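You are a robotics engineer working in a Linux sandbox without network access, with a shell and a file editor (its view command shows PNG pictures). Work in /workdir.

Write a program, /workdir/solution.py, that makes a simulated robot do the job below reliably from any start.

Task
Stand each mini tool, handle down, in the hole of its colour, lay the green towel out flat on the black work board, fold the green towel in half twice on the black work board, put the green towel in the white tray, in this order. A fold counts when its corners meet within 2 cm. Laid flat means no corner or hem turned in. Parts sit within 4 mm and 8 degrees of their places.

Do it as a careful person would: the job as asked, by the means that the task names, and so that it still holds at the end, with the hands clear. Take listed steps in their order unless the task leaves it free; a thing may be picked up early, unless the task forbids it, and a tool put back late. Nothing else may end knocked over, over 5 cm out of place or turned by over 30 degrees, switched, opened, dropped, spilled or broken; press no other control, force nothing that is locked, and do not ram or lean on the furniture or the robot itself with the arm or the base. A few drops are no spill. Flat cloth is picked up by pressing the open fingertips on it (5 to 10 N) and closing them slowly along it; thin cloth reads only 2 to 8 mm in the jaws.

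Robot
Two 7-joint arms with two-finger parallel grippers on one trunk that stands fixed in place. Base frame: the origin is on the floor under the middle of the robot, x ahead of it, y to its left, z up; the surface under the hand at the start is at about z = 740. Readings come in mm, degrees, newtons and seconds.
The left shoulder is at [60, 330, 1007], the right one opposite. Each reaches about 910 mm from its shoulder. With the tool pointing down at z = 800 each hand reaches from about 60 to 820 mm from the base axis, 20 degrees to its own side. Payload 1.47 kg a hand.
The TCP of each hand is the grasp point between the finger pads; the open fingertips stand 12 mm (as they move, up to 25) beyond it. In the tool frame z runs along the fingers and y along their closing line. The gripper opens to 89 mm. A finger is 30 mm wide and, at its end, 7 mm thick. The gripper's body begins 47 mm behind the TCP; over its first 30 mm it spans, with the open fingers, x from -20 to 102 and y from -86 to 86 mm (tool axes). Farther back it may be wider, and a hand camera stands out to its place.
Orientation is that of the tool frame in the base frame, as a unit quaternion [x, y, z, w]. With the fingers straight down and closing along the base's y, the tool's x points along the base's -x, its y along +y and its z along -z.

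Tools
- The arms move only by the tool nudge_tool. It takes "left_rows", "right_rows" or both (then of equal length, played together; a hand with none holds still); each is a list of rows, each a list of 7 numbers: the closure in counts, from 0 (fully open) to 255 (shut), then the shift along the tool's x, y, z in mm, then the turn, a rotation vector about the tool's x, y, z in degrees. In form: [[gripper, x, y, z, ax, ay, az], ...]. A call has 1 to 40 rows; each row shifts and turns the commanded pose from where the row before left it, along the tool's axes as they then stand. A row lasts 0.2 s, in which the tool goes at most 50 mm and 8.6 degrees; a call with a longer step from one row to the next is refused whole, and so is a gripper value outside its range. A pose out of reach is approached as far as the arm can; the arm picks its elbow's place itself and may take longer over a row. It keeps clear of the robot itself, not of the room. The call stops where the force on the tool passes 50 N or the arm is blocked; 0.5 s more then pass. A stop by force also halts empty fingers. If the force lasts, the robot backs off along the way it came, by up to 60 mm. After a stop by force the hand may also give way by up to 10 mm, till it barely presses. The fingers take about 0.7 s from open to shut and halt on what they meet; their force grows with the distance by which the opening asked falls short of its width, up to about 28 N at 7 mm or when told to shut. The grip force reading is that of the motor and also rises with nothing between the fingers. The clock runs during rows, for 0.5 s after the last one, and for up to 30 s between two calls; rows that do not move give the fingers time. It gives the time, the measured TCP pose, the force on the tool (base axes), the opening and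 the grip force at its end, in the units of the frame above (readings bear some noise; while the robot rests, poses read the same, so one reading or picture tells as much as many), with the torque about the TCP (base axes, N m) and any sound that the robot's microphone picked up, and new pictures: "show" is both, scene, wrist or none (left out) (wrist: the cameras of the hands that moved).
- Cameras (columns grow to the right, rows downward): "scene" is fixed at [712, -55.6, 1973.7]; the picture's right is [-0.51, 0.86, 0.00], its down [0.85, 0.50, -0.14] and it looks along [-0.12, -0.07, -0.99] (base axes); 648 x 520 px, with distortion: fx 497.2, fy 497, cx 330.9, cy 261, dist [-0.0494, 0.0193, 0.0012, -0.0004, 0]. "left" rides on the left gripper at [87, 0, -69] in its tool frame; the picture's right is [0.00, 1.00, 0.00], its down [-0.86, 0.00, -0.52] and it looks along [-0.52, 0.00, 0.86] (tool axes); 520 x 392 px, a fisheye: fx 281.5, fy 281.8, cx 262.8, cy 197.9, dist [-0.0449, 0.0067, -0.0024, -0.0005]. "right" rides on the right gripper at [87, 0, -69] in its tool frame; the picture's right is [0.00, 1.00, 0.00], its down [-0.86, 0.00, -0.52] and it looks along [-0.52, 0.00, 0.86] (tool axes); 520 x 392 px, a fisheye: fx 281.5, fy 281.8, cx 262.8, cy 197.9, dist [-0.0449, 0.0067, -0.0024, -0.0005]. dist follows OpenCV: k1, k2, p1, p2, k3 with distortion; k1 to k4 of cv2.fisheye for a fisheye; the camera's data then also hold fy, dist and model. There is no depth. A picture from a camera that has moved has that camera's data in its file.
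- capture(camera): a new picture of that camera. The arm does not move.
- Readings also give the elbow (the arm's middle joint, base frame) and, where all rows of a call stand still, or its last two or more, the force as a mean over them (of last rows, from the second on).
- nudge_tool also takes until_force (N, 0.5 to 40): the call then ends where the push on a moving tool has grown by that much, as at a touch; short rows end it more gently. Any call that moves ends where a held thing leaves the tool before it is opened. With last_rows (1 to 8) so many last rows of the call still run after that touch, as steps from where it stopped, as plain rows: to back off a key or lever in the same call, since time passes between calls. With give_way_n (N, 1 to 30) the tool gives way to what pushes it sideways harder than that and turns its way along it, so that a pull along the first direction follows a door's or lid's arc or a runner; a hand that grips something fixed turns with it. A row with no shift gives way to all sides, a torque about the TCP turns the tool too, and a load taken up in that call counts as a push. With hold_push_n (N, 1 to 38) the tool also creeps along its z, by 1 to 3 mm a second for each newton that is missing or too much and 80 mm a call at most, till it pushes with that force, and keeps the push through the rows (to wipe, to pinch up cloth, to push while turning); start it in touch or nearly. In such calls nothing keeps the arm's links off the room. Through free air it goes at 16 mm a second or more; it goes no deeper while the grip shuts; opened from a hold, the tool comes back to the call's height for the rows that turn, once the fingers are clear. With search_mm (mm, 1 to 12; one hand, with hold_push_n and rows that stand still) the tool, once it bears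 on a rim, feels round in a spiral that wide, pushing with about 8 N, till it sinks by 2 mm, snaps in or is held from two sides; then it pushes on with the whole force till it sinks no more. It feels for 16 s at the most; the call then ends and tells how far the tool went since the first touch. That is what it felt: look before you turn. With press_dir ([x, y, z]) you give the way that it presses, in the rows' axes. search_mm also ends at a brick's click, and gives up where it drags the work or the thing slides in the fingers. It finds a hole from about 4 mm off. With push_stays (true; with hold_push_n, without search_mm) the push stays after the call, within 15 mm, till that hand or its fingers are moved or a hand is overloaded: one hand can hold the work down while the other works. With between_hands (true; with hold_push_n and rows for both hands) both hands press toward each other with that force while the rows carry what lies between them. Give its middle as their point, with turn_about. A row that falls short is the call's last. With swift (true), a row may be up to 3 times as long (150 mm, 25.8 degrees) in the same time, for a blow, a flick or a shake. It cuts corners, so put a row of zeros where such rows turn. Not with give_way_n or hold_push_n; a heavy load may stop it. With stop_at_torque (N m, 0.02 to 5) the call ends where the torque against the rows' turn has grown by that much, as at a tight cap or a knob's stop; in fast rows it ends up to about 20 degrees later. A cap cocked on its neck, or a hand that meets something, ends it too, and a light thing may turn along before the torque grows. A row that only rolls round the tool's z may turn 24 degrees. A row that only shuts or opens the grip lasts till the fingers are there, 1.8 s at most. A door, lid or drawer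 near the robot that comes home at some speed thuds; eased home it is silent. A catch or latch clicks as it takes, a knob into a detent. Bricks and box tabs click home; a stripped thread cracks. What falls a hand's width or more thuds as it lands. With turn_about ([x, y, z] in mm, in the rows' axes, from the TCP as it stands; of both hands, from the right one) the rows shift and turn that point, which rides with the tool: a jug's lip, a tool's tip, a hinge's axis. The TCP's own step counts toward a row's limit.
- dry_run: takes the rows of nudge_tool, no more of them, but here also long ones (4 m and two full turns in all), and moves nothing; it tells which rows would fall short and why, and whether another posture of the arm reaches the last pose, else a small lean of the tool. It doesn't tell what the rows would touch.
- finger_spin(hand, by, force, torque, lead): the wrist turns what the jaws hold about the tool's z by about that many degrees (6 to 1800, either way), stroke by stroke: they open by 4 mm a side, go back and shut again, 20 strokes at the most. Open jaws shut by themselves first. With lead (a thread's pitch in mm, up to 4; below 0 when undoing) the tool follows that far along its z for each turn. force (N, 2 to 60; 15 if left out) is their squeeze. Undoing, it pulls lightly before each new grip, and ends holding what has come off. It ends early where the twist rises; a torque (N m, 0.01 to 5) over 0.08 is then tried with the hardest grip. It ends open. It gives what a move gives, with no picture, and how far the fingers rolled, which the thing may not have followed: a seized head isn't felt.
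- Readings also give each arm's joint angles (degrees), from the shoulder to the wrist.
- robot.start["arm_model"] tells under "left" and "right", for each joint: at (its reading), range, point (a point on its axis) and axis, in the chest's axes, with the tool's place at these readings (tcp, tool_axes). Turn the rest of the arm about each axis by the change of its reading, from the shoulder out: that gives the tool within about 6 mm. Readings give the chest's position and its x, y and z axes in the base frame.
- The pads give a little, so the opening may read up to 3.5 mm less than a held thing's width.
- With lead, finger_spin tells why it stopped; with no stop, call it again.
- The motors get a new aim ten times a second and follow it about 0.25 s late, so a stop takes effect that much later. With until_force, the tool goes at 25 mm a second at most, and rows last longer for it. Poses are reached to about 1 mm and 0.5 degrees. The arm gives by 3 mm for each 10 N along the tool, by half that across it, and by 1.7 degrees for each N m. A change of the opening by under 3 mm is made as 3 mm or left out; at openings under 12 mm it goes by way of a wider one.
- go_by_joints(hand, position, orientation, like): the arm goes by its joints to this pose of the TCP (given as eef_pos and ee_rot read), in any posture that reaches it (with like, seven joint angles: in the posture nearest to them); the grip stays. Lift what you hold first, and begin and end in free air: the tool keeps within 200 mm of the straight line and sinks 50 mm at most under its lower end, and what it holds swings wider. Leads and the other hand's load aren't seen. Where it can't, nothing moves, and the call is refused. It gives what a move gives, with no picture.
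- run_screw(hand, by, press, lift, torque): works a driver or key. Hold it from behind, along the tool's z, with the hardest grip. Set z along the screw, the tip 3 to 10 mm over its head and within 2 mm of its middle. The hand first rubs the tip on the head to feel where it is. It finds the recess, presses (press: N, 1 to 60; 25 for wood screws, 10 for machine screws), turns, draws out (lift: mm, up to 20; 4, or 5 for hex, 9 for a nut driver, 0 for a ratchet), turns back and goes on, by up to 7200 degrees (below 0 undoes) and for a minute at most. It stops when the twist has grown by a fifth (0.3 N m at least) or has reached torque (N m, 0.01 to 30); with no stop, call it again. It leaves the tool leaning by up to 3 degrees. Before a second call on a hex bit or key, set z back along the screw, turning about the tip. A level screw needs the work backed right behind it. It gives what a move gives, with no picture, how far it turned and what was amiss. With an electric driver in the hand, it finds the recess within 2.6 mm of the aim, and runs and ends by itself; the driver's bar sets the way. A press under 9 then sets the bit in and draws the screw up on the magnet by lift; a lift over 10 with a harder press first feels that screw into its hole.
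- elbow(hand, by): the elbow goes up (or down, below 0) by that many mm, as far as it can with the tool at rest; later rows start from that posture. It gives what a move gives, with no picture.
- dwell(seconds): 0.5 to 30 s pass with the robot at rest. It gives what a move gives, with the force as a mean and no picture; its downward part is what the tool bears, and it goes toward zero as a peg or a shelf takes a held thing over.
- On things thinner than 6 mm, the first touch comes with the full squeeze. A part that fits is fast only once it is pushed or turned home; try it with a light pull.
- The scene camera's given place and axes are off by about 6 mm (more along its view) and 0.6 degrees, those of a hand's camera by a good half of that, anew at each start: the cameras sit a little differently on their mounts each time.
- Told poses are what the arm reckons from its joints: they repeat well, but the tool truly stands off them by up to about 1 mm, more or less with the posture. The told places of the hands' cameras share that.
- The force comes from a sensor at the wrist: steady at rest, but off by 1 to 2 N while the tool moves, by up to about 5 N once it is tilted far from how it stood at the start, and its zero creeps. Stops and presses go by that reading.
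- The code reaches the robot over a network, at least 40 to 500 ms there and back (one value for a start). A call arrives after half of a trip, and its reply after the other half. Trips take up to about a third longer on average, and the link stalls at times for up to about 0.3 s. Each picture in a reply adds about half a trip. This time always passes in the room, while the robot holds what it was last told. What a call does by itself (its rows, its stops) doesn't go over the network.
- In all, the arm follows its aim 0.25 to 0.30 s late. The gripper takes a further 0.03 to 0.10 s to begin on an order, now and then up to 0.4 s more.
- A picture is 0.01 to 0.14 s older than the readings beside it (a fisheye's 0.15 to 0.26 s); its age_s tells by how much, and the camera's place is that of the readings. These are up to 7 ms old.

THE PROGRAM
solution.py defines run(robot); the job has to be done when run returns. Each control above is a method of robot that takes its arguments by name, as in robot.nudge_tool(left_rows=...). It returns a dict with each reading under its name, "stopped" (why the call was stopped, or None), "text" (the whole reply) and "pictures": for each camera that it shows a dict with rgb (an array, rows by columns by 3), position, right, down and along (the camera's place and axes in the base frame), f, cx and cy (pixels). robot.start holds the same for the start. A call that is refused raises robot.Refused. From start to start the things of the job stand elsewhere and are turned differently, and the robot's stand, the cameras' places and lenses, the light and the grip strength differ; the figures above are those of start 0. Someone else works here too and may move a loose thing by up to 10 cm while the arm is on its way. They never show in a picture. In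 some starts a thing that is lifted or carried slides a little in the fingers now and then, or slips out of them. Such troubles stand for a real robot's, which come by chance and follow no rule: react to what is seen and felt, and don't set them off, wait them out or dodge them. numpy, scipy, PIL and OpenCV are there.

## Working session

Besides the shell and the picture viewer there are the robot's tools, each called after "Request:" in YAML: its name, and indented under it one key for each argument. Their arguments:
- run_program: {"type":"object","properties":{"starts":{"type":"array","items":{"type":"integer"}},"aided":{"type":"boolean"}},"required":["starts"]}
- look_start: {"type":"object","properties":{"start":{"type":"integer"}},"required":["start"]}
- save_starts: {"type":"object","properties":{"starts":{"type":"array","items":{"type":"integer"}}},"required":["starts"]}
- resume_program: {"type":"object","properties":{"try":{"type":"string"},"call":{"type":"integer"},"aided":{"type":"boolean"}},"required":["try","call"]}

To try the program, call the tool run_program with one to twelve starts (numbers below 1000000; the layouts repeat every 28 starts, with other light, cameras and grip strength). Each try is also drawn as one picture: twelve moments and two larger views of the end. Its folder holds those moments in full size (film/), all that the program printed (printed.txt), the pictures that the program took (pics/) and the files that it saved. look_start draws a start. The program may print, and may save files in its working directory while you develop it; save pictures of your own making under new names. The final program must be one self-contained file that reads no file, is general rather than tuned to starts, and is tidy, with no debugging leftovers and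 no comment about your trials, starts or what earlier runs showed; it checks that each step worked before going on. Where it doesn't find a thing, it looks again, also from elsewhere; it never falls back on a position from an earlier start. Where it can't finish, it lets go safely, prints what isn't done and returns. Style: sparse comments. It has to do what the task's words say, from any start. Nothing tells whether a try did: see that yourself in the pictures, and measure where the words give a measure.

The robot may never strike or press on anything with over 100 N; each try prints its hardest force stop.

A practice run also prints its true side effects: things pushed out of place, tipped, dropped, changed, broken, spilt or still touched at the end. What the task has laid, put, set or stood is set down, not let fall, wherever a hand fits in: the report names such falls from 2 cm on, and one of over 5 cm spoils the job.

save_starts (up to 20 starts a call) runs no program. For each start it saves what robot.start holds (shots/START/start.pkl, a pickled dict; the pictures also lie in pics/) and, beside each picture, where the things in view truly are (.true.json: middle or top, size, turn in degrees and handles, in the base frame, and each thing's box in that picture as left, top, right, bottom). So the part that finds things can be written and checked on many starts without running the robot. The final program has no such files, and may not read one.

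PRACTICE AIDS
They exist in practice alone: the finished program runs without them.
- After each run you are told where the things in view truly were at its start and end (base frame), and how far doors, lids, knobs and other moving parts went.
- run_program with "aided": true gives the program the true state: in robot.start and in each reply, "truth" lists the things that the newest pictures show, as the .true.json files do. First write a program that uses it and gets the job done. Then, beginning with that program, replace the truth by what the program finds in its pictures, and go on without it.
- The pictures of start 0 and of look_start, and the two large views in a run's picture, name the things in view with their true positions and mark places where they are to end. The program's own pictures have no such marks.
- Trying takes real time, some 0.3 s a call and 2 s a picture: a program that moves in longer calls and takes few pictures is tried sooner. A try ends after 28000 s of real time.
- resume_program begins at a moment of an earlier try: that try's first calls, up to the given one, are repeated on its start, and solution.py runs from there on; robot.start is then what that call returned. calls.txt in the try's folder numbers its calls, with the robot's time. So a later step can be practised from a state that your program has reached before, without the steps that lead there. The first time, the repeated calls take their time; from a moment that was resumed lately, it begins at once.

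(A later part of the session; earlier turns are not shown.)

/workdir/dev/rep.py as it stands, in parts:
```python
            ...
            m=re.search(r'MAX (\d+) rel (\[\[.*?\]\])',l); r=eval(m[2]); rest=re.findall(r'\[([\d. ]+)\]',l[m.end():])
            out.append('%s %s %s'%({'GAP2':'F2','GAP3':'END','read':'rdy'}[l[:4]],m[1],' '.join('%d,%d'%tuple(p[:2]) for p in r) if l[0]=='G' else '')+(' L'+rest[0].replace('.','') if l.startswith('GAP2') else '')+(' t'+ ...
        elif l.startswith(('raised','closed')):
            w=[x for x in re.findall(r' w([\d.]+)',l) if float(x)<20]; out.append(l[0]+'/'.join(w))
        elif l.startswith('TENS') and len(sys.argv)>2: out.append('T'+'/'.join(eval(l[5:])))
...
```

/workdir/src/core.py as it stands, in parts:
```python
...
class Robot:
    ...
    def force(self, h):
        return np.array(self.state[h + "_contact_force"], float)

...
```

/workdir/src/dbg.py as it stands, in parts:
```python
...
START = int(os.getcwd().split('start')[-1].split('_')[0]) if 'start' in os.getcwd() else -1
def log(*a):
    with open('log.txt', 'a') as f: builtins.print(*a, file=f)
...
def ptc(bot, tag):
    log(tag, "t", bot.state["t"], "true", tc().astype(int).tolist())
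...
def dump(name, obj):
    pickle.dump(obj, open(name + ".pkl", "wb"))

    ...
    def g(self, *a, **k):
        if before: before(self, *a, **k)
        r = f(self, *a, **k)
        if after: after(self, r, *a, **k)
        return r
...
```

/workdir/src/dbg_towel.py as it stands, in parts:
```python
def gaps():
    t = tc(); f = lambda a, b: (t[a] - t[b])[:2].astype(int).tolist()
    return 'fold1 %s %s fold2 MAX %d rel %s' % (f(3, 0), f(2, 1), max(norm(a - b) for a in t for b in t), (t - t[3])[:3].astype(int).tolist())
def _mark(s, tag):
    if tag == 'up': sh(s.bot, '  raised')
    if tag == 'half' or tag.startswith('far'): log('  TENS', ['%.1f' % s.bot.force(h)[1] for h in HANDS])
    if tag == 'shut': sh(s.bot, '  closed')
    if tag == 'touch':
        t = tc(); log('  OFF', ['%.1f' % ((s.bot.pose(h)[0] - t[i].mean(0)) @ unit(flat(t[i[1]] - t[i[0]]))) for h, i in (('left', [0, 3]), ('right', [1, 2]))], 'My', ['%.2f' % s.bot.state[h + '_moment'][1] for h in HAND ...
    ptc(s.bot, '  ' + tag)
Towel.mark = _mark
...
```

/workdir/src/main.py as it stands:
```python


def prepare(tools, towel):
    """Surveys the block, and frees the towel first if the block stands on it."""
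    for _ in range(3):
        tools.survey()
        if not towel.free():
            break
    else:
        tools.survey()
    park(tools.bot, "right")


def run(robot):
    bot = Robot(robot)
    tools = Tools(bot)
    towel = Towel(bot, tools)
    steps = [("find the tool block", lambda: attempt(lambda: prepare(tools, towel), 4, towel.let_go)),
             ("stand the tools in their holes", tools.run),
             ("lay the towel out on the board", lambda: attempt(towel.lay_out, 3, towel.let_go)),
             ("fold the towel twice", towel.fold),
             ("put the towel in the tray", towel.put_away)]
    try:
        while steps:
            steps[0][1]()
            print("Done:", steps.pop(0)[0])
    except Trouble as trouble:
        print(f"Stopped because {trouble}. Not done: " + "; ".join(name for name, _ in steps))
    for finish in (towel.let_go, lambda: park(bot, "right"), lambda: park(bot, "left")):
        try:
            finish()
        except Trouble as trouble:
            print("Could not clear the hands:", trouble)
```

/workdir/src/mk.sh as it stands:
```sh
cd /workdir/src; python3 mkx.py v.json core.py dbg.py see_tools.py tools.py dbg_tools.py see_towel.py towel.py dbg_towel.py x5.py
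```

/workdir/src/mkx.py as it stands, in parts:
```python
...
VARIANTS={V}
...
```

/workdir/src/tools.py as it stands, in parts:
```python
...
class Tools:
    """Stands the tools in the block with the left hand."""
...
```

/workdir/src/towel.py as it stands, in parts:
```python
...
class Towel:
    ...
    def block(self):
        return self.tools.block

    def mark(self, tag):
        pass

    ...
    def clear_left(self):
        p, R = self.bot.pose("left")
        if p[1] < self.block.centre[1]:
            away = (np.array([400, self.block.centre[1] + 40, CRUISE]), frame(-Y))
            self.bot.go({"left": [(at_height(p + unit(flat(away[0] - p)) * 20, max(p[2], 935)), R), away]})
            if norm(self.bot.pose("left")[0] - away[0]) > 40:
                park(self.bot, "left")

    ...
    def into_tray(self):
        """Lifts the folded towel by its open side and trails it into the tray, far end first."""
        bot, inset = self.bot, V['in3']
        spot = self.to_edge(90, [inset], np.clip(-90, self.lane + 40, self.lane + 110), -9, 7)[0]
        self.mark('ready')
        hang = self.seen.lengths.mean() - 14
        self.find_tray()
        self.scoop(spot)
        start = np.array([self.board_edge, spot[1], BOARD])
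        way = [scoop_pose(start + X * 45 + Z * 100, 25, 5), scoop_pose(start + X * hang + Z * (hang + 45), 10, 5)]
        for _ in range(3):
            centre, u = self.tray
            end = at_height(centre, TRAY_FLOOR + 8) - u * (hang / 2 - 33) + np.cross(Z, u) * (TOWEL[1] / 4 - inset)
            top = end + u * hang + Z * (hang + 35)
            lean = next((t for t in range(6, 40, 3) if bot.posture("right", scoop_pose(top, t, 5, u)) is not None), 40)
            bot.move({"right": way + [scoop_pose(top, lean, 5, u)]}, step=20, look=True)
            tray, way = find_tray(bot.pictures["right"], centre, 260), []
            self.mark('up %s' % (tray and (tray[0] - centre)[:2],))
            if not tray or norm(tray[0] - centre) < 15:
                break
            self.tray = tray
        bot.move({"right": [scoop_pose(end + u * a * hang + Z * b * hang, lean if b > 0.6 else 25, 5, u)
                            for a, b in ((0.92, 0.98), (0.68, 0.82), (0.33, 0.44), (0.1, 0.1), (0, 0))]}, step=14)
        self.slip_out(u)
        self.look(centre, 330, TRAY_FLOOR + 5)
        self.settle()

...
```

```bash
cd /workdir/src; python3 - <<'E'
s=open('towel.py').read()
s=s.replace("        if p[1] < self.block.centre[1]:\n","        if self.block and p[1] < self.block.centre[1]:\n")
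s=s.replace("self.mark('ready')","self.mark('ready')")
open('towel.py','w').write(s)
d=open('dbg_towel.py').read()
d=d.replace("    ptc(s.bot, '  ' + tag)","    if tag == 'ready': tag += ' ' + gaps().split('fold2')[1]\n    if tag.startswith('laid B'): log('TRIAL', tag[5:], 'T%.0f z%.0f/%.0f' % (s.bot.force('right')[1], s.bot.force('left')[2], s.bot.force('right')[2]))\n    if tag.startswith(('room', 'up [', 'up N')): log('TRIAL', tag.replace(' ', '').replace('.', ','))\n    ptc(s.bot, '  ' + tag)")
open('dbg_towel.py','w').write(d)
open('x21.py','w').write('''
V = dict(spr=1, in3=50, dy=-2, tools=1)
_run0, _trun = run, Tools.run
def run(robot):
    V.update(VARIANTS[START]); log(VARIANTS[START])
    if not V['tools']: Tools.run = lambda s: None
    _run0(robot)
''')
open('mk.sh','w').write('cd /workdir/src; python3 mkx.py v.json core.py dbg.py see_tools.py tools.py dbg_tools.py see_towel.py towel.py dbg_towel.py main.py x21.py\n')
import json
starts=[302,303,304,305,306,307,308,309,310,311,312,313]
json.dump({s:dict(in3=(50,38)[i%2],tools=int(i%4<2)) for i,s in enumerate(starts)},open('v.json','w'))
r=open('../dev/rep.py').read()
r=r.replace("elif l.startswith(('raised','closed')):","elif l.startswith('PRINT Done'): pass\n        elif l.startswith(('raised','closed')):").replace("out.append(l[0]+'/'.join(w))","g=[int(x) for x,y in zip(re.findall(r' g(\\d+)',l),re.findall(r' w([\\d.]+)',l)) if float(y)<7]; out.append(l[0]+'/'.join(w)+('!g%d'%min(g) if g and min(g)<15 else ''))")
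r=r.replace("(' L'+rest[0].replace('.','') if l.startswith('GAP2') else '')","(' L'+'/'.join(rest).replace('.','') if l.startswith('GAP') else '')")
open('../dev/rep.py','w').write(r)
E
sh mk.sh; python3 -m pyflakes ../solution.py 2>/dev/null | head
```

```text
built [302, 303, 304, 305, 306, 307, 308, 309, 310, 311, 312, 313]
```

Request:
run_program:
  starts: [302,303,304,305,306,307,308,309,310,311,312,313]
  aided: true

```text
start 302: the program ran to its end; ended at 573 s after 234 calls; force stops 0; side effects: none; picture: runs/049_start302/film.png
truly, at the start (base frame, mm): mini trowel middle [485.0, 230.0, 756.0], turned 179.0 degrees; mini dibber middle [529.0, 234.0, 756.0], turned 179.0 degrees; mini rake middle [573.0, 232.0, 758.0], turned 179.0 degrees; mini brush middle [617.0, 236.0, 756.0], turned 178.0 degrees; mini spade middle [661.0, 234.0, 756.0], turned 179.0 degrees; mini lifter middle [705.0, 233.0, 756.0], turned 179.0 degrees; mini tamper middle [749.0, 238.0, 756.0], turned 179.0 degrees; mini pick middle [793.0, 232.0, 756.0], turned 180.0 degrees; green towel middle [656.0, -138.0, 750.0], its own corners [[405.0, -55.0, 741.0], [494.0, -341.0, 752.0], [898.0, -217.0, 750.0], [807.0, 69.0, 750.0]], 100% lying open; black work board top [725.0, -135.0, 749.0], turned -90.0 degrees; tray top [625.0, -460.0, 753.0], turned -90.0 degrees; tool block middle [640.0, 93.0, 769.0], turned 0.0 degrees; black work board middle [725.0, -135.0, 744.0], turned -90.0 degrees; white tray middle [625.0, -460.0, 764.0], turned -90.0 degrees
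truly, at the end (base frame, mm): mini trowel middle [624.0, 109.0, 827.0], turned -80.0 degrees; mini dibber middle [528.0, 77.0, 823.0], turned -79.0 degrees; mini rake middle [688.0, 110.0, 825.0], turned -81.0 degrees; mini brush middle [751.0, 109.0, 821.0], turned -79.0 degrees; mini spade middle [560.0, 109.0, 823.0], turned -80.0 degrees; mini lifter middle [721.0, 77.0, 824.0], turned -81.0 degrees; mini tamper middle [593.0, 77.0, 819.0], turned -84.0 degrees; mini pick middle [656.0, 77.0, 825.0], turned -87.0 degrees; green towel middle [604.0, -449.0, 759.0], its own corners [[510.0, -379.0, 754.0], [513.0, -377.0, 757.0], [527.0, -388.0, 766.0], [524.0, -386.0, 754.0]], 27% lying open; black work board top [725.0, -135.0, 749.0], turned -90.0 degrees; tray top [625.0, -460.0, 753.0], turned -90.0 degrees; white tray middle [625.0, -460.0, 764.0], turned -90.0 degrees; tube end middle [377.0, -719.0, 755.0], turned 37.0 degrees; tube end middle [333.0, -719.0, 755.0], turned 48.0 degrees; tube end middle [289.0, -719.0, 755.0], turned 37.0 degrees
truly, parts that move: light switch rocker turns from -7 (shut) to 7 (open) degrees: 7 at the start, 7 to 7 on the way, 7 at the end

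start 303: the program ran to its end; ended at 557 s after 191 calls; force stops 0; side effects: none; picture: runs/049_start303/film.png
truly, at the start (base frame, mm): mini trowel middle [485.0, 230.0, 756.0], turned 179.0 degrees; mini dibber middle [529.0, 234.0, 756.0], turned 179.0 degrees; mini rake middle [573.0, 232.0, 758.0], turned 179.0 degrees; mini brush middle [617.0, 236.0, 756.0], turned 178.0 degrees; mini spade middle [661.0, 234.0, 756.0], turned 179.0 degrees; mini lifter middle [705.0, 233.0, 756.0], turned 179.0 degrees; mini tamper middle [749.0, 238.0, 756.0], turned 179.0 degrees; mini pick middle [793.0, 232.0, 756.0], turned 180.0 degrees; green towel middle [637.0, -137.0, 749.0], its own corners [[443.0, 46.0, 750.0], [405.0, -252.0, 743.0], [822.0, -312.0, 750.0], [862.0, -14.0, 750.0]], 100% lying open; black work board top [725.0, -135.0, 749.0], turned -90.0 degrees; tray top [625.0, -460.0, 753.0], turned -90.0 degrees
truly, at the end (base frame, mm): mini trowel middle [624.0, 110.0, 827.0], turned -80.0 degrees; mini dibber middle [528.0, 78.0, 823.0], turned -81.0 degrees; mini rake middle [688.0, 112.0, 825.0], turned -82.0 degrees; mini brush middle [753.0, 110.0, 821.0], turned -80.0 degrees; mini spade middle [561.0, 110.0, 823.0], turned -80.0 degrees; mini lifter middle [720.0, 78.0, 824.0], turned -81.0 degrees; mini tamper middle [592.0, 78.0, 819.0], turned -82.0 degrees; mini pick middle [656.0, 78.0, 825.0], turned -84.0 degrees; green towel middle [632.0, -449.0, 757.0], its own corners [[517.0, -389.0, 756.0], [534.0, -384.0, 757.0], [538.0, -395.0, 760.0], [521.0, -394.0, 754.0]], 28% lying open; black work board top [725.0, -135.0, 749.0], turned -90.0 degrees; tray top [625.0, -460.0, 753.0], turned -90.0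 degrees; white tray middle [625.0, -460.0, 764.0], turned -90.0 degrees; tube end middle [377.0, -719.0, 755.0], turned 37.0 degrees; tube end middle [333.0, -719.0, 755.0], turned 48.0 degrees; tube end middle [289.0, -719.0, 755.0], turned 37.0 degrees
truly, parts that move: light switch rocker turns from -7 (shut) to 7 (open) degrees: 7 at the start, 7 to 7 on the way, 7 at the end

start 304: the program ran to its end; ended at 290 s after 107 calls; force stops 0; side effects: none; picture: runs/049_start304/film.png
truly, at the start (base frame, mm): mini trowel middle [485.0, 280.0, 756.0], turned 179.0 degrees; mini dibber middle [529.0, 284.0, 756.0], turned 179.0 degrees; mini rake middle [573.0, 282.0, 758.0], turned 179.0 degrees; mini brush middle [617.0, 286.0, 756.0], turned 178.0 degrees; mini spade middle [661.0, 284.0, 756.0], turned 179.0 degrees; mini lifter middle [705.0, 283.0, 756.0], turned 179.0 degrees; mini tamper middle [749.0, 288.0, 756.0], turned 179.0 degrees; mini pick middle [793.0, 282.0, 756.0], turned 180.0 degrees; green towel middle [613.0, -109.0, 749.0], its own corners [[360.0, -33.0, 741.0], [455.0, -308.0, 766.0], [856.0, -182.0, 750.0], [759.0, 101.0, 750.0]], 100% lying open; black work board top [725.0, -85.0, 749.0], turned -90.0 degrees; tray top [625.0, -410.0, 753.0], turned -90.0 degrees; white tray middle [625.0, -410.0, 764.0], turned -90.0 degrees
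truly, at the end (base frame, mm): mini trowel middle [485.0, 280.0, 756.0], turned 179.0 degrees; mini dibber middle [529.0, 284.0, 756.0], turned 179.0 degrees; mini rake middle [573.0, 282.0, 758.0], turned 179.0 degrees; mini brush middle [617.0, 286.0, 756.0], turned 178.0 degrees; mini spade middle [661.0, 284.0, 756.0], turned 179.0 degrees; mini lifter middle [705.0, 283.0, 756.0], turned 179.0 degrees; mini tamper middle [749.0, 288.0, 756.0], turned 179.0 degrees; mini pick middle [793.0, 282.0, 756.0], turned 180.0 degrees; green towel middle [630.0, -408.0, 757.0], its own corners [[519.0, -342.0, 754.0], [528.0, -343.0, 758.0], [529.0, -354.0, 759.0], [529.0, -343.0, 754.0]], 27% lying open; black work board top [725.0, -85.0, 749.0], turned -90.0 degrees; tray top [625.0, -410.0, 753.0], turned -90.0 degrees; white tray middle [625.0, -410.0, 764.0], turned -90.0 degrees; tube end middle [377.0, -669.0, 755.0], turned 37.0 degrees; tube end middle [333.0, -669.0, 755.0], turned 48.0 degrees; tube end middle [289.0, -669.0, 755.0], turned 37.0 degrees; tool block middle [640.0, 143.0, 769.0], turned 0.0 degrees
truly, parts that move: light switch rocker turns from -7 (shut) to 7 (open) degrees: 7 at the start, 7 to 7 on the way, 7 at the end

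start 305: the program ran to its end; ended at 270 s after 101 calls; force stops 0; side effects: none; picture: runs/049_start305/film.png
truly, at the start (base frame, mm): mini trowel middle [485.0, 280.0, 756.0], turned 179.0 degrees; mini dibber middle [529.0, 284.0, 756.0], turned 179.0 degrees; mini rake middle [573.0, 282.0, 758.0], turned 179.0 degrees; mini brush middle [617.0, 286.0, 756.0], turned 178.0 degrees; mini spade middle [661.0, 284.0, 756.0], turned 179.0 degrees; mini lifter middle [705.0, 283.0, 756.0], turned 179.0 degrees; mini tamper middle [749.0, 288.0, 756.0], turned 179.0 degrees; mini pick middle [793.0, 282.0, 756.0], turned 180.0 degrees; green towel middle [614.0, -86.0, 749.0], its own corners [[399.0, 70.0, 741.0], [399.0, -230.0, 742.0], [821.0, -235.0, 750.0], [821.0, 65.0, 750.0]], 100% lying open; black work board top [725.0, -85.0, 749.0], turned -90.0 degrees; tray top [625.0, -410.0, 753.0], turned -90.0 degrees; tool block middle [640.0, 143.0, 769.0], turned 0.0 degrees; white tray middle [625.0, -410.0, 764.0], turned -90.0 degrees; black work board middle [725.0, -85.0, 744.0], turned -90.0 degrees
truly, at the end (base frame, mm): mini trowel middle [485.0, 280.0, 756.0], turned 179.0 degrees; mini dibber middle [529.0, 284.0, 756.0], turned 179.0 degrees; mini rake middle [573.0, 282.0, 758.0], turned 179.0 degrees; mini brush middle [617.0, 286.0, 756.0], turned 178.0 degrees; mini spade middle [661.0, 284.0, 756.0], turned 179.0 degrees; mini lifter middle [705.0, 283.0, 756.0], turned 179.0 degrees; mini tamper middle [749.0, 288.0, 756.0], turned 179.0 degrees; mini pick middle [793.0, 282.0, 756.0], turned 180.0 degrees; green towel middle [641.0, -401.0, 757.0], its own corners [[529.0, -340.0, 755.0], [533.0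, -342.0, 757.0], [536.0, -352.0, 759.0], [539.0, -343.0, 754.0]], 27% lying open; black work board top [725.0, -85.0, 749.0], turned -90.0 degrees; tray top [625.0, -410.0, 753.0], turned -90.0 degrees; white tray middle [625.0, -410.0, 764.0], turned -90.0 degrees; tube end middle [377.0, -669.0, 755.0], turned 37.0 degrees; tube end middle [333.0, -669.0, 755.0], turned 48.0 degrees; tube end middle [289.0, -669.0, 755.0], turned 37.0 degrees; tool block middle [640.0, 143.0, 769.0], turned 0.0 degrees

start 306: the program ran to its end; ended at 568 s after 227 calls; force stops 0; side effects: none; picture: runs/049_start306/film.png
truly, at the start (base frame, mm): mini trowel middle [485.0, 130.0, 756.0], turned 179.0 degrees; mini dibber middle [529.0, 134.0, 756.0], turned 179.0 degrees; mini rake middle [573.0, 132.0, 758.0], turned 179.0 degrees; mini brush middle [617.0, 136.0, 756.0], turned 178.0 degrees; mini spade middle [661.0, 134.0, 756.0], turned 179.0 degrees; mini lifter middle [705.0, 133.0, 756.0], turned 179.0 degrees; mini tamper middle [749.0, 138.0, 756.0], turned 179.0 degrees; mini pick middle [793.0, 132.0, 756.0], turned 180.0 degrees; green towel middle [659.0, -216.0, 750.0], its own corners [[454.0, -46.0, 750.0], [434.0, -346.0, 752.0], [855.0, -378.0, 750.0], [875.0, -79.0, 750.0]], 100% lying open; black work board top [725.0, -235.0, 749.0], turned -90.0 degrees; tray top [625.0, -560.0, 753.0], turned -90.0 degrees; tool block middle [640.0, -7.0, 769.0], turned 0.0 degrees; black work board middle [725.0, -235.0, 744.0], turned -90.0 degrees
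truly, at the end (base frame, mm): mini trowel middle [624.0, 10.0, 827.0], turned -81.0 degrees; mini dibber middle [529.0, -21.0, 823.0], turned -83.0 degrees; mini rake middle [689.0, 11.0, 825.0], turned -80.0 degrees; mini brush middle [753.0, 11.0, 821.0], turned -82.0 degrees; mini spade middle [561.0, 11.0, 823.0], turned -80.0 degrees; mini lifter middle [720.0, -21.0, 824.0], turned -82.0 degrees; mini tamper middle [592.0, -20.0, 819.0], turned -81.0 degrees; mini pick middle [656.0, -20.0, 825.0], turned -90.0 degrees; green towel middle [628.0, -558.0, 757.0], its own corners [[519.0, -493.0, 754.0], [523.0, -492.0, 758.0], [528.0, -505.0, 759.0], [529.0, -495.0, 754.0]], 27% lying open; black work board top [725.0, -235.0, 749.0], turned -90.0 degrees; tray top [625.0, -560.0, 753.0], turned -90.0 degrees; white tray middle [625.0, -560.0, 764.0], turned -90.0 degrees
truly, parts that move: light switch rocker turns from -7 (shut) to 7 (open) degrees: 7 at the start, 7 to 7 on the way, 7 at the end

start 307: the program ran to its end; ended at 531 s after 199 calls; force stops 0; side effects: none; picture: runs/049_start307/film.png
truly, at the start (base frame, mm): mini trowel middle [485.0, 280.0, 756.0], turned 179.0 degrees; mini dibber middle [529.0, 284.0, 756.0], turned 179.0 degrees; mini rake middle [573.0, 282.0, 758.0], turned 179.0 degrees; mini brush middle [617.0, 286.0, 756.0], turned 178.0 degrees; mini spade middle [661.0, 284.0, 756.0], turned 179.0 degrees; mini lifter middle [705.0, 283.0, 756.0], turned 179.0 degrees; mini tamper middle [749.0, 288.0, 756.0], turned 179.0 degrees; mini pick middle [793.0, 282.0, 756.0], turned 180.0 degrees; green towel middle [642.0, -65.0, 749.0], its own corners [[397.0, 32.0, 741.0], [468.0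, -258.0, 752.0], [878.0, -158.0, 750.0], [804.0, 131.0, 750.0]], 100% lying open; black work board top [725.0, -85.0, 749.0], turned -90.0 degrees; tray top [625.0, -410.0, 753.0], turned -90.0 degrees; tool block middle [640.0, 146.0, 770.0], turned 1.0 degrees; white tray middle [625.0, -410.0, 764.0], turned -90.0 degrees
truly, at the end (base frame, mm): mini trowel middle [624.0, 161.0, 827.0], turned -80.0 degrees; mini dibber middle [529.0, 128.0, 823.0], turned -80.0 degrees; mini rake middle [688.0, 164.0, 825.0], turned -79.0 degrees; mini brush middle [752.0, 163.0, 821.0], turned -79.0 degrees; mini spade middle [561.0, 161.0, 823.0], turned -82.0 degrees; mini lifter middle [720.0, 130.0, 824.0], turned -79.0 degrees; mini tamper middle [593.0, 130.0, 819.0], turned -79.0 degrees; mini pick middle [656.0, 130.0, 825.0], turned -85.0 degrees; green towel middle [624.0, -399.0, 760.0], its own corners [[522.0, -335.0, 755.0], [529.0, -337.0, 757.0], [538.0, -347.0, 763.0], [527.0, -343.0, 754.0]], 27% lying open; black work board top [725.0, -85.0, 749.0], turned -90.0 degrees; tray top [625.0, -410.0, 753.0], turned -90.0 degrees; white tray middle [625.0, -410.0, 764.0], turned -90.0 degrees; tube end middle [377.0, -669.0, 755.0], turned 37.0 degrees; tube end middle [333.0, -669.0, 755.0], turned 48.0 degrees; tube end middle [289.0, -669.0, 755.0], turned 37.0 degrees; tool block middle [641.0, 146.0, 769.0], turned 1.0 degrees
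truly, parts that move: light switch rocker turns from -7 (shut) to 7 (open) degrees: 7 at the start, 7 to 7 on the way, 7 at the end

start 308: the program ran to its end; ended at 369 s after 138 calls; force stops 0; side effects: none; picture: runs/049_start308/film.png
truly, at the start (base frame, mm): mini trowel middle [485.0, 230.0, 756.0], turned 179.0 degrees; mini dibber middle [529.0, 234.0, 756.0], turned 179.0 degrees; mini rake middle [573.0, 232.0, 758.0], turned 179.0 degrees; mini brush middle [617.0, 236.0, 756.0], turned 178.0 degrees; mini spade middle [661.0, 234.0, 756.0], turned 179.0 degrees; mini lifter middle [705.0, 233.0, 756.0], turned 179.0 degrees; mini tamper middle [749.0, 238.0, 756.0], turned 179.0 degrees; mini pick middle [793.0, 232.0, 756.0], turned 180.0 degrees; green towel middle [662.0, -113.0, 750.0], its own corners [[427.0, 11.0, 748.0], [468.0, -287.0, 752.0], [887.0, -232.0, 750.0], [846.0, 65.0, 750.0]], 100% lying open; black work board top [725.0, -135.0, 749.0], turned -90.0 degrees; tray top [625.0, -460.0, 753.0], turned -90.0 degrees; black work board middle [725.0, -135.0, 744.0], turned -90.0 degrees; tool block middle [640.0, 93.0, 769.0], turned 0.0 degrees
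truly, at the end (base frame, mm): mini trowel middle [485.0, 230.0, 756.0], turned 179.0 degrees; mini dibber middle [529.0, 234.0, 756.0], turned 179.0 degrees; mini rake middle [573.0, 232.0, 758.0], turned 179.0 degrees; mini brush middle [617.0, 236.0, 756.0], turned 178.0 degrees; mini spade middle [661.0, 234.0, 756.0], turned 179.0 degrees; mini lifter middle [705.0, 233.0, 756.0], turned 179.0 degrees; mini tamper middle [749.0, 238.0, 756.0], turned 179.0 degrees; mini pick middle [793.0, 232.0, 756.0], turned 180.0 degrees; green towel middle [630.0, -457.0, 756.0], its own corners [[522.0, -393.0, 756.0], [529.0, -395.0, 758.0], [531.0, -403.0, 759.0], [525.0, -397.0, 754.0]], 28% lying open; black work board top [725.0, -135.0, 749.0], turned -90.0 degrees; tray top [625.0, -460.0, 753.0], turned -90.0 degrees; white tray middle [625.0, -460.0, 764.0], turned -90.0 degrees; tube end middle [377.0, -719.0, 755.0], turned 37.0 degrees; tube end middle [333.0, -719.0, 755.0], turned 48.0 degrees; tube end middle [289.0, -719.0, 755.0], turned 37.0 degrees

start 309: the program ran to its end; ended at 275 s after 105 calls; force stops 0; side effects: none; picture: runs/049_start309/film.png
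truly, at the start (base frame, mm): mini trowel middle [485.0, 230.0, 756.0], turned 179.0 degrees; mini dibber middle [529.0, 234.0, 756.0], turned 179.0 degrees; mini rake middle [573.0, 232.0, 758.0], turned 179.0 degrees; mini brush middle [617.0, 236.0, 756.0], turned 178.0 degrees; mini spade middle [661.0, 234.0, 756.0], turned 179.0 degrees; mini lifter middle [705.0, 233.0, 756.0], turned 179.0 degrees; mini tamper middle [749.0, 238.0, 756.0], turned 179.0 degrees; mini pick middle [793.0, 232.0, 756.0], turned 180.0 degrees; green towel middle [725.0, -178.0, 750.0], its own corners [[512.0, -18.0, 750.0], [506.0, -318.0, 752.0], [929.0, -331.0, 750.0], [934.0, -31.0, 750.0]], 100% lying open; black work board top [725.0, -135.0, 749.0], turned -90.0 degrees; tray top [625.0, -460.0, 753.0], turned -90.0 degrees; black work board middle [725.0, -135.0, 744.0], turned -90.0 degrees
truly, at the end (base frame, mm): mini trowel middle [485.0, 230.0, 756.0], turned 179.0 degrees; mini dibber middle [529.0, 234.0, 756.0], turned 179.0 degrees; mini rake middle [573.0, 232.0, 758.0], turned 179.0 degrees; mini brush middle [617.0, 236.0, 756.0], turned 178.0 degrees; mini spade middle [661.0, 234.0, 756.0], turned 179.0 degrees; mini lifter middle [705.0, 233.0, 756.0], turned 179.0 degrees; mini tamper middle [749.0, 238.0, 756.0], turned 179.0 degrees; mini pick middle [793.0, 232.0, 756.0], turned 180.0 degrees; green towel middle [631.0, -453.0, 756.0], its own corners [[521.0, -390.0, 755.0], [527.0, -390.0, 757.0], [529.0, -404.0, 759.0], [528.0, -394.0, 754.0]], 27% lying open; black work board top [725.0, -135.0, 749.0], turned -90.0 degrees; tray top [625.0, -460.0, 753.0], turned -90.0 degrees; white tray middle [625.0, -460.0, 764.0], turned -90.0 degrees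; tube end middle [377.0, -719.0, 755.0], turned 37.0 degrees; tube end middle [333.0, -719.0, 755.0], turned 48.0 degrees; tube end middle [289.0, -719.0, 755.0], turned 37.0 degrees

start 310: the program ran to its end; ended at 519 s after 170 calls; force stops 0; side effects: none; picture: runs/049_start310/film.png
truly, at the start (base frame, mm): mini trowel middle [485.0, 230.0, 756.0], turned 179.0 degrees; mini dibber middle [529.0, 234.0, 756.0], turned 179.0 degrees; mini rake middle [573.0, 232.0, 758.0], turned 179.0 degrees; mini brush middle [617.0, 236.0, 756.0], turned 178.0 degrees; mini spade middle [661.0, 233.0, 756.0], turned 179.0 degrees; mini lifter middle [705.0, 233.0, 756.0], turned 179.0 degrees; mini tamper middle [749.0, 237.0, 756.0], turned 179.0 degrees; mini pick middle [793.0, 232.0, 756.0], turned 180.0 degrees; green towel middle [699.0, -161.0, 750.0], its own corners [[466.0, -32.0, 750.0], [502.0, -330.0, 752.0], [922.0, -284.0, 750.0], [886.0, 14.0, 750.0]], 100% lying open; black work board top [725.0, -135.0, 749.0], turned -90.0 degrees; tray top [625.0, -460.0, 753.0], turned -90.0 degrees
truly, at the end (base frame, mm): mini trowel middle [624.0, 109.0, 827.0], turned -79.0 degrees; mini dibber middle [528.0, 76.0, 823.0], turned -80.0 degrees; mini rake middle [687.0, 111.0, 825.0], turned -80.0 degrees; mini brush middle [751.0, 110.0, 821.0], turned -80.0 degrees; mini spade middle [559.0, 110.0, 823.0], turned -80.0 degrees; mini lifter middle [720.0, 78.0, 824.0], turned -79.0 degrees; mini tamper middle [591.0, 77.0, 819.0], turned -79.0 degrees; mini pick middle [655.0, 77.0, 825.0], turned -88.0 degrees; green towel middle [631.0, -455.0, 756.0], its own corners [[522.0, -392.0, 755.0], [529.0, -393.0,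 758.0], [530.0, -404.0, 759.0], [525.0, -397.0, 754.0]], 28% lying open; black work board top [725.0, -135.0, 749.0], turned -90.0 degrees; tray top [625.0, -460.0, 753.0], turned -90.0 degrees; white tray middle [625.0, -460.0, 764.0], turned -90.0 degrees; tube end middle [377.0, -719.0, 755.0], turned 37.0 degrees; tube end middle [333.0, -719.0, 755.0], turned 48.0 degrees; tube end middle [289.0, -719.0, 755.0], turned 37.0 degrees
truly, parts that move: light switch rocker turns from -7 (shut) to 7 (open) degrees: 7 at the start, 7 to 7 on the way, 7 at the end

start 311: the program ran to its end; ended at 610 s after 194 calls; force stops 0; side effects: none; picture: runs/049_start311/film.png
truly, at the start (base frame, mm): mini trowel middle [485.0, 180.0, 756.0], turned 179.0 degrees; mini dibber middle [529.0, 184.0, 756.0], turned 179.0 degrees; mini rake middle [573.0, 182.0, 758.0], turned 179.0 degrees; mini brush middle [617.0, 186.0, 756.0], turned 178.0 degrees; mini spade middle [661.0, 184.0, 756.0], turned 179.0 degrees; mini lifter middle [705.0, 183.0, 756.0], turned 179.0 degrees; mini tamper middle [749.0, 188.0, 756.0], turned 179.0 degrees; mini pick middle [793.0, 182.0, 756.0], turned 180.0 degrees; green towel middle [652.0, -182.0, 750.0], its own corners [[407.0, -82.0, 741.0], [476.0, -373.0, 752.0], [888.0, -279.0, 750.0], [818.0, 13.0, 750.0]], 100% lying open; black work board top [725.0, -185.0, 749.0], turned -90.0 degrees; tray top [625.0, -510.0, 753.0], turned -90.0 degrees; black work board middle [725.0, -185.0, 744.0], turned -90.0 degrees; white tray middle [625.0, -510.0, 764.0], turned -90.0 degrees; tool block middle [640.0, 43.0, 769.0], turned 0.0 degrees
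truly, at the end (base frame, mm): mini trowel middle [625.0, 62.0, 827.0], turned -84.0 degrees; mini dibber middle [529.0, 30.0, 823.0], turned -82.0 degrees; mini rake middle [689.0, 63.0, 825.0], turned -82.0 degrees; mini brush middle [753.0, 62.0, 821.0], turned -83.0 degrees; mini spade middle [561.0, 63.0, 823.0], turned -83.0 degrees; mini lifter middle [720.0, 28.0, 824.0], turned -78.0 degrees; mini tamper middle [593.0, 30.0, 819.0], turned -82.0 degrees; mini pick middle [657.0, 30.0, 825.0], turned -91.0 degrees; green towel middle [636.0, -501.0, 757.0], its own corners [[526.0, -438.0, 755.0], [531.0, -437.0, 757.0], [535.0, -451.0, 759.0], [536.0, -442.0, 754.0]], 27% lying open; black work board top [725.0, -185.0, 749.0], turned -90.0 degrees; tray top [625.0, -510.0, 753.0], turned -90.0 degrees; white tray middle [625.0, -510.0, 764.0], turned -90.0 degrees
truly, parts that move: light switch rocker turns from -7 (shut) to 7 (open) degrees: 7 at the start, 7 to 7 on the way, 7 at the end

start 312: the program ran to its end; ended at 300 s after 111 calls; force stops 0; side effects: none; picture: runs/049_start312/film.png
truly, at the start (base frame, mm): mini trowel middle [485.0, 230.0, 756.0], turned 179.0 degrees; mini dibber middle [529.0, 234.0, 756.0], turned 179.0 degrees; mini rake middle [573.0, 232.0, 758.0], turned 179.0 degrees; mini brush middle [617.0, 236.0, 756.0], turned 178.0 degrees; mini spade middle [661.0, 234.0, 756.0], turned 179.0 degrees; mini lifter middle [705.0, 233.0, 756.0], turned 179.0 degrees; mini tamper middle [749.0, 238.0, 756.0], turned 179.0 degrees; mini pick middle [793.0, 232.0, 756.0], turned 180.0 degrees; green towel middle [628.0, -124.0, 749.0], its own corners [[402.0, 14.0, 741.0], [425.0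, -285.0, 743.0], [846.0, -256.0, 750.0], [822.0, 44.0, 750.0]], 100% lying open; black work board top [725.0, -135.0, 749.0], turned -90.0 degrees; tray top [625.0, -460.0, 753.0], turned -90.0 degrees; white tray middle [625.0, -460.0, 764.0], turned -90.0 degrees; black work board middle [725.0, -135.0, 744.0], turned -90.0 degrees
truly, at the end (base frame, mm): mini trowel middle [485.0, 230.0, 756.0], turned 179.0 degrees; mini dibber middle [529.0, 234.0, 756.0], turned 179.0 degrees; mini rake middle [573.0, 232.0, 758.0], turned 179.0 degrees; mini brush middle [617.0, 236.0, 756.0], turned 178.0 degrees; mini spade middle [661.0, 234.0, 756.0], turned 179.0 degrees; mini lifter middle [705.0, 233.0, 756.0], turned 179.0 degrees; mini tamper middle [749.0, 238.0, 756.0], turned 179.0 degrees; mini pick middle [793.0, 232.0, 756.0], turned 180.0 degrees; green towel middle [624.0, -457.0, 758.0], its own corners [[536.0, -385.0, 754.0], [536.0, -390.0, 756.0], [535.0, -402.0, 760.0], [544.0, -390.0, 754.0]], 25% lying open; black work board top [725.0, -135.0, 749.0], turned -90.0 degrees; tray top [625.0, -460.0, 753.0], turned -90.0 degrees; white tray middle [625.0, -460.0, 764.0], turned -90.0 degrees; tube end middle [377.0, -719.0, 755.0], turned 37.0 degrees; tube end middle [333.0, -719.0, 755.0], turned 48.0 degrees; tube end middle [289.0, -719.0, 755.0], turned 37.0 degrees

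start 313: the program ran to its end; ended at 301 s after 103 calls; force stops 0; side effects: none; picture: runs/049_start313/film.png
truly, at the start (base frame, mm): mini trowel middle [485.0, 330.0, 756.0], turned 179.0 degrees; mini dibber middle [529.0, 334.0, 756.0], turned 179.0 degrees; mini rake middle [573.0, 332.0, 758.0], turned 179.0 degrees; mini brush middle [617.0, 336.0, 756.0], turned 178.0 degrees; mini spade middle [661.0, 334.0, 756.0], turned 179.0 degrees; mini lifter middle [705.0, 333.0, 756.0], turned 179.0 degrees; mini tamper middle [749.0, 338.0, 756.0], turned 179.0 degrees; mini pick middle [793.0, 332.0, 756.0], turned 180.0 degrees; green towel middle [641.0, -12.0, 750.0], its own corners [[419.0, 132.0, 741.0], [433.0, -167.0, 751.0], [855.0, -149.0, 750.0], [839.0, 150.0, 750.0]], 100% lying open; black work board top [725.0, -35.0, 749.0], turned -90.0 degrees; tray top [625.0, -360.0, 753.0], turned -90.0 degrees; black work board middle [725.0, -35.0, 744.0], turned -90.0 degrees; white tray middle [625.0, -360.0, 764.0], turned -90.0 degrees; tool block middle [640.0, 193.0, 769.0], turned 0.0 degrees
truly, at the end (base frame, mm): mini trowel middle [485.0, 330.0, 756.0], turned 179.0 degrees; mini dibber middle [529.0, 334.0, 756.0], turned 179.0 degrees; mini rake middle [573.0, 332.0, 758.0], turned 179.0 degrees; mini brush middle [617.0, 336.0, 756.0], turned 178.0 degrees; mini spade middle [661.0, 334.0, 756.0], turned 179.0 degrees; mini lifter middle [705.0, 333.0, 756.0], turned 179.0 degrees; mini tamper middle [749.0, 338.0, 756.0], turned 179.0 degrees; mini pick middle [793.0, 332.0, 756.0], turned 180.0 degrees; green towel middle [639.0, -351.0, 757.0], its own corners [[525.0, -293.0, 754.0], [530.0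, -294.0, 757.0], [533.0, -308.0, 759.0], [539.0, -294.0, 754.0]], 27% lying open; black work board top [725.0, -35.0, 749.0], turned -90.0 degrees; tray top [625.0, -360.0, 753.0], turned -90.0 degrees; white tray middle [625.0, -360.0, 764.0], turned -90.0 degrees; tube end middle [377.0, -619.0, 755.0], turned 37.0 degrees; tube end middle [333.0, -619.0, 755.0], turned 48.0 degrees; tube end middle [289.0, -619.0, 755.0], turned 37.0 degrees; tube end middle [245.0, -619.0, 755.0], turned 48.0 degrees
```

```bash
cd /workdir; python3 dev/rep.py 049 | sed 's/MOVED[^;]*; //g'
```

```text
302 in3:50,tools:1,s:0; r2.4/2.4; CHK -6 -2; CHK 2 -1; F1 [9,-4] [4,-4] [211 208] [299 306]; PRINT Trying again: the towel didn't slide along; c2.9/2.9; r2.4/2.9; B163 T0 z3/1; F2 16 3,11 4,4 -7,0 L149 141/212 209; rdy 15 ; lip -0.9 -2.1; c7.9/4.3; up[0,-2,]; room[23,26,]; END 22 -14,7 -11,9 3,-2 L194 197/145 140 t567
303 in3:38,tools:1,s:0; PRINT Trying again: the grasp missed; PRINT Trying again: the grasp missed; r2.4/2.4; CHK 5 -8; CHK -2 -8; F1 [1,-9] [6,-9] [192 207] [307 312]; c2.8/2.8; r2.8/2.8; B156 T1 z4/2; F2 22 4,5 9,-12 0,-17 L152 136/213 227; rdy 22 ; lip -0.1 -2.3; c8.4/4.4; up[0,2,]; room[18,15,]; END 22 -4,5 13,10 17,-1 L222 209/150 136 t550
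304 in3:50,tools:0,s:50; r2.8/2.8!g7; CHK -5 1; CHK 1 -0; F1 [10,-2] [3,-2] [213 212] [300 307]; c2.8/2.8; r2.8/2.8; B161 T2 z4/1; F2 14 2,9 0,4 -10,3 L152 146/215 212; rdy 14 ; lip 1.1 -1.8; c7.2/5.6!g3; up[-2,0,]; room[22,28,]; END 16 -10,1 -1,0 0,-11 L213 211/147 144 t285
305 in3:38,tools:0,s:50; r2.4/2.4; CHK -7 -0; CHK -0 1; F1 [9,-4] [5,-4] [213 214] [300 307]; c7.5/2.7; r2.4/2.7; B157 T-0 z1/3; F2 14 3,8 1,5 -9,1 L153 146/213 211; rdy 14 ; lip 0.9 -1.8; c7.5/4.5; up[-4,0,]; room[7,20,]; END 14 -10,3 -6,1 -3,-9 L208 211/148 147 t264
306 in3:50,tools:1,s:-100; stopped: stopped in row 3 (left hand): it sank and bears again, or is held from two sides; the comm; r2.3/2.3; CHK -3 -11; CHK 0 -8; F1 [12,-9] [5,-8] [211 203] [306 296]; PRINT Trying again: the towel didn't slide along; c2.7/2.7; r2.3/2.3; B158 T0 z2/0; F2 16 2,14 2,11 -9,3 L150 141/215 210; rdy 15 ; lip 0.4 -1.9; c7.6/4.4; up[0,0,]; room[25,29,]; END 15 -10,2 -6,3 -1,-10 L209 208/147 145 t560
307 in3:38,tools:1,s:50; r2.4/2.4; CHK -5 -6; CHK 2 -4; F1 [0,-12] [6,-12] [191 205] [309 311]; c3.6/2.7!g8; r3.3/2.4!g6; B162 T-1 z2/1; F2 19 8,4 7,-8 -3,-12 L156 141/214 219; rdy 19 ; lip -0.9 -3.4; c8.4/4.5; up[0,0,]; room[23,13,]; END 21 -5,8 2,6 11,-4 L201 211/153 128 t526
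308 in3:50,tools:0,s:0; r2.3/2.3; CHK -6 -2; CHK 1 -0; F1 [6,-5] [3,-6] [210 210] [300 307]; c3.7/2.8!g9; r2.8/2.8!g7; B150 T1 z2/2; B152 T0 z1/1; B154 T0 z1/1; F2 14 5,6 -1,5 -9,3 L153 145/214 208; rdy 15 ; lip -0.3 -2.2; c8.1/4.4; up[0,2,]; room[24,27,]; END 13 -3,4 4,2 6,-6 L210 208/148 139 t363
309 in3:38,tools:0,s:0; r2.5/2.5; CHK -1 -1; CHK 6 -0; F1 [7,-4] [4,-4] [209 213] [300 308]; c2.8/2.8; r2.5/2.8; B158 T0 z4/1; F2 14 5,8 5,5 -8,2 L153 145/213 210; rdy 15 ; lip -0.9 -2.0; c8.4/4.5; up[0,0,]; room[21,25,]; END 16 -7,4 -1,4 1,-10 L208 208/149 145 t269
310 in3:50,tools:1,s:0; r2.4/2.4; CHK -3 -1; CHK 6 1; F1 [5,-5] [4,-6] [206 211] [300 304]; c3.2/2.7!g12; r2.7/2.7!g11; B157 T1 z3/2; F2 15 6,5 2,1 -8,-1 L153 142/212 209; rdy 14 ; lip 0.2 -1.8; c7.3/4.3; up[0,0,]; room[22,25,]; END 14 -3,5 4,4 5,-7 L210 208/147 136 t512
311 in3:38,tools:1,s:-50; r2.3/2.3; CHK -8 -0; CHK 1 -0; F1 [8,-6] [5,-6] [210 214] [301 304]; c2.7/2.7; r2.3/2.7; B164 T0 z3/2; F2 12 5,8 6,5 -5,1 L154 144/214 210; rdy 14 ; lip 0.3 -2.1; c7.6/4.4; up[0,2,]; room[15,23,]; END 16 -10,4 -5,5 -1,-9 L208 210/149 147 t602
312 in3:50,tools:0,s:0; r2.3/2.3; CHK -4 -1; CHK 2 -1; F1 [11,-3] [5,-3] [212 213] [301 309]; c3.3/4.0!g8; r2.6/3.3!g7; B161 T0 z3/0; F2 16 4,11 -1,9 -11,7 L151 149/215 211; rdy 16 ; lip 0.8 -1.8; c7.6/4.3; up[0,0,]; room[28,27,]; END 18 -8,5 -8,0 -9,-12 L184 210/148 147 t294
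313 in3:38,tools:0,s:100; r2.4/2.4; CHK -5 -1; CHK 3 1; F1 [9,-4] [4,-3] [211 213] [302 305]; c2.7/2.7; r2.4/2.7; B157 T1 z4/2; F2 17 4,10 2,5 -11,3 L150 146/215 213; rdy 18 ; lip 1.1 -1.9; c8.4/4.5; up[-2,2,]; room[10,16,]; END 17 -14,1 -9,0 -6,-14 L212 209/146 145 t294
```

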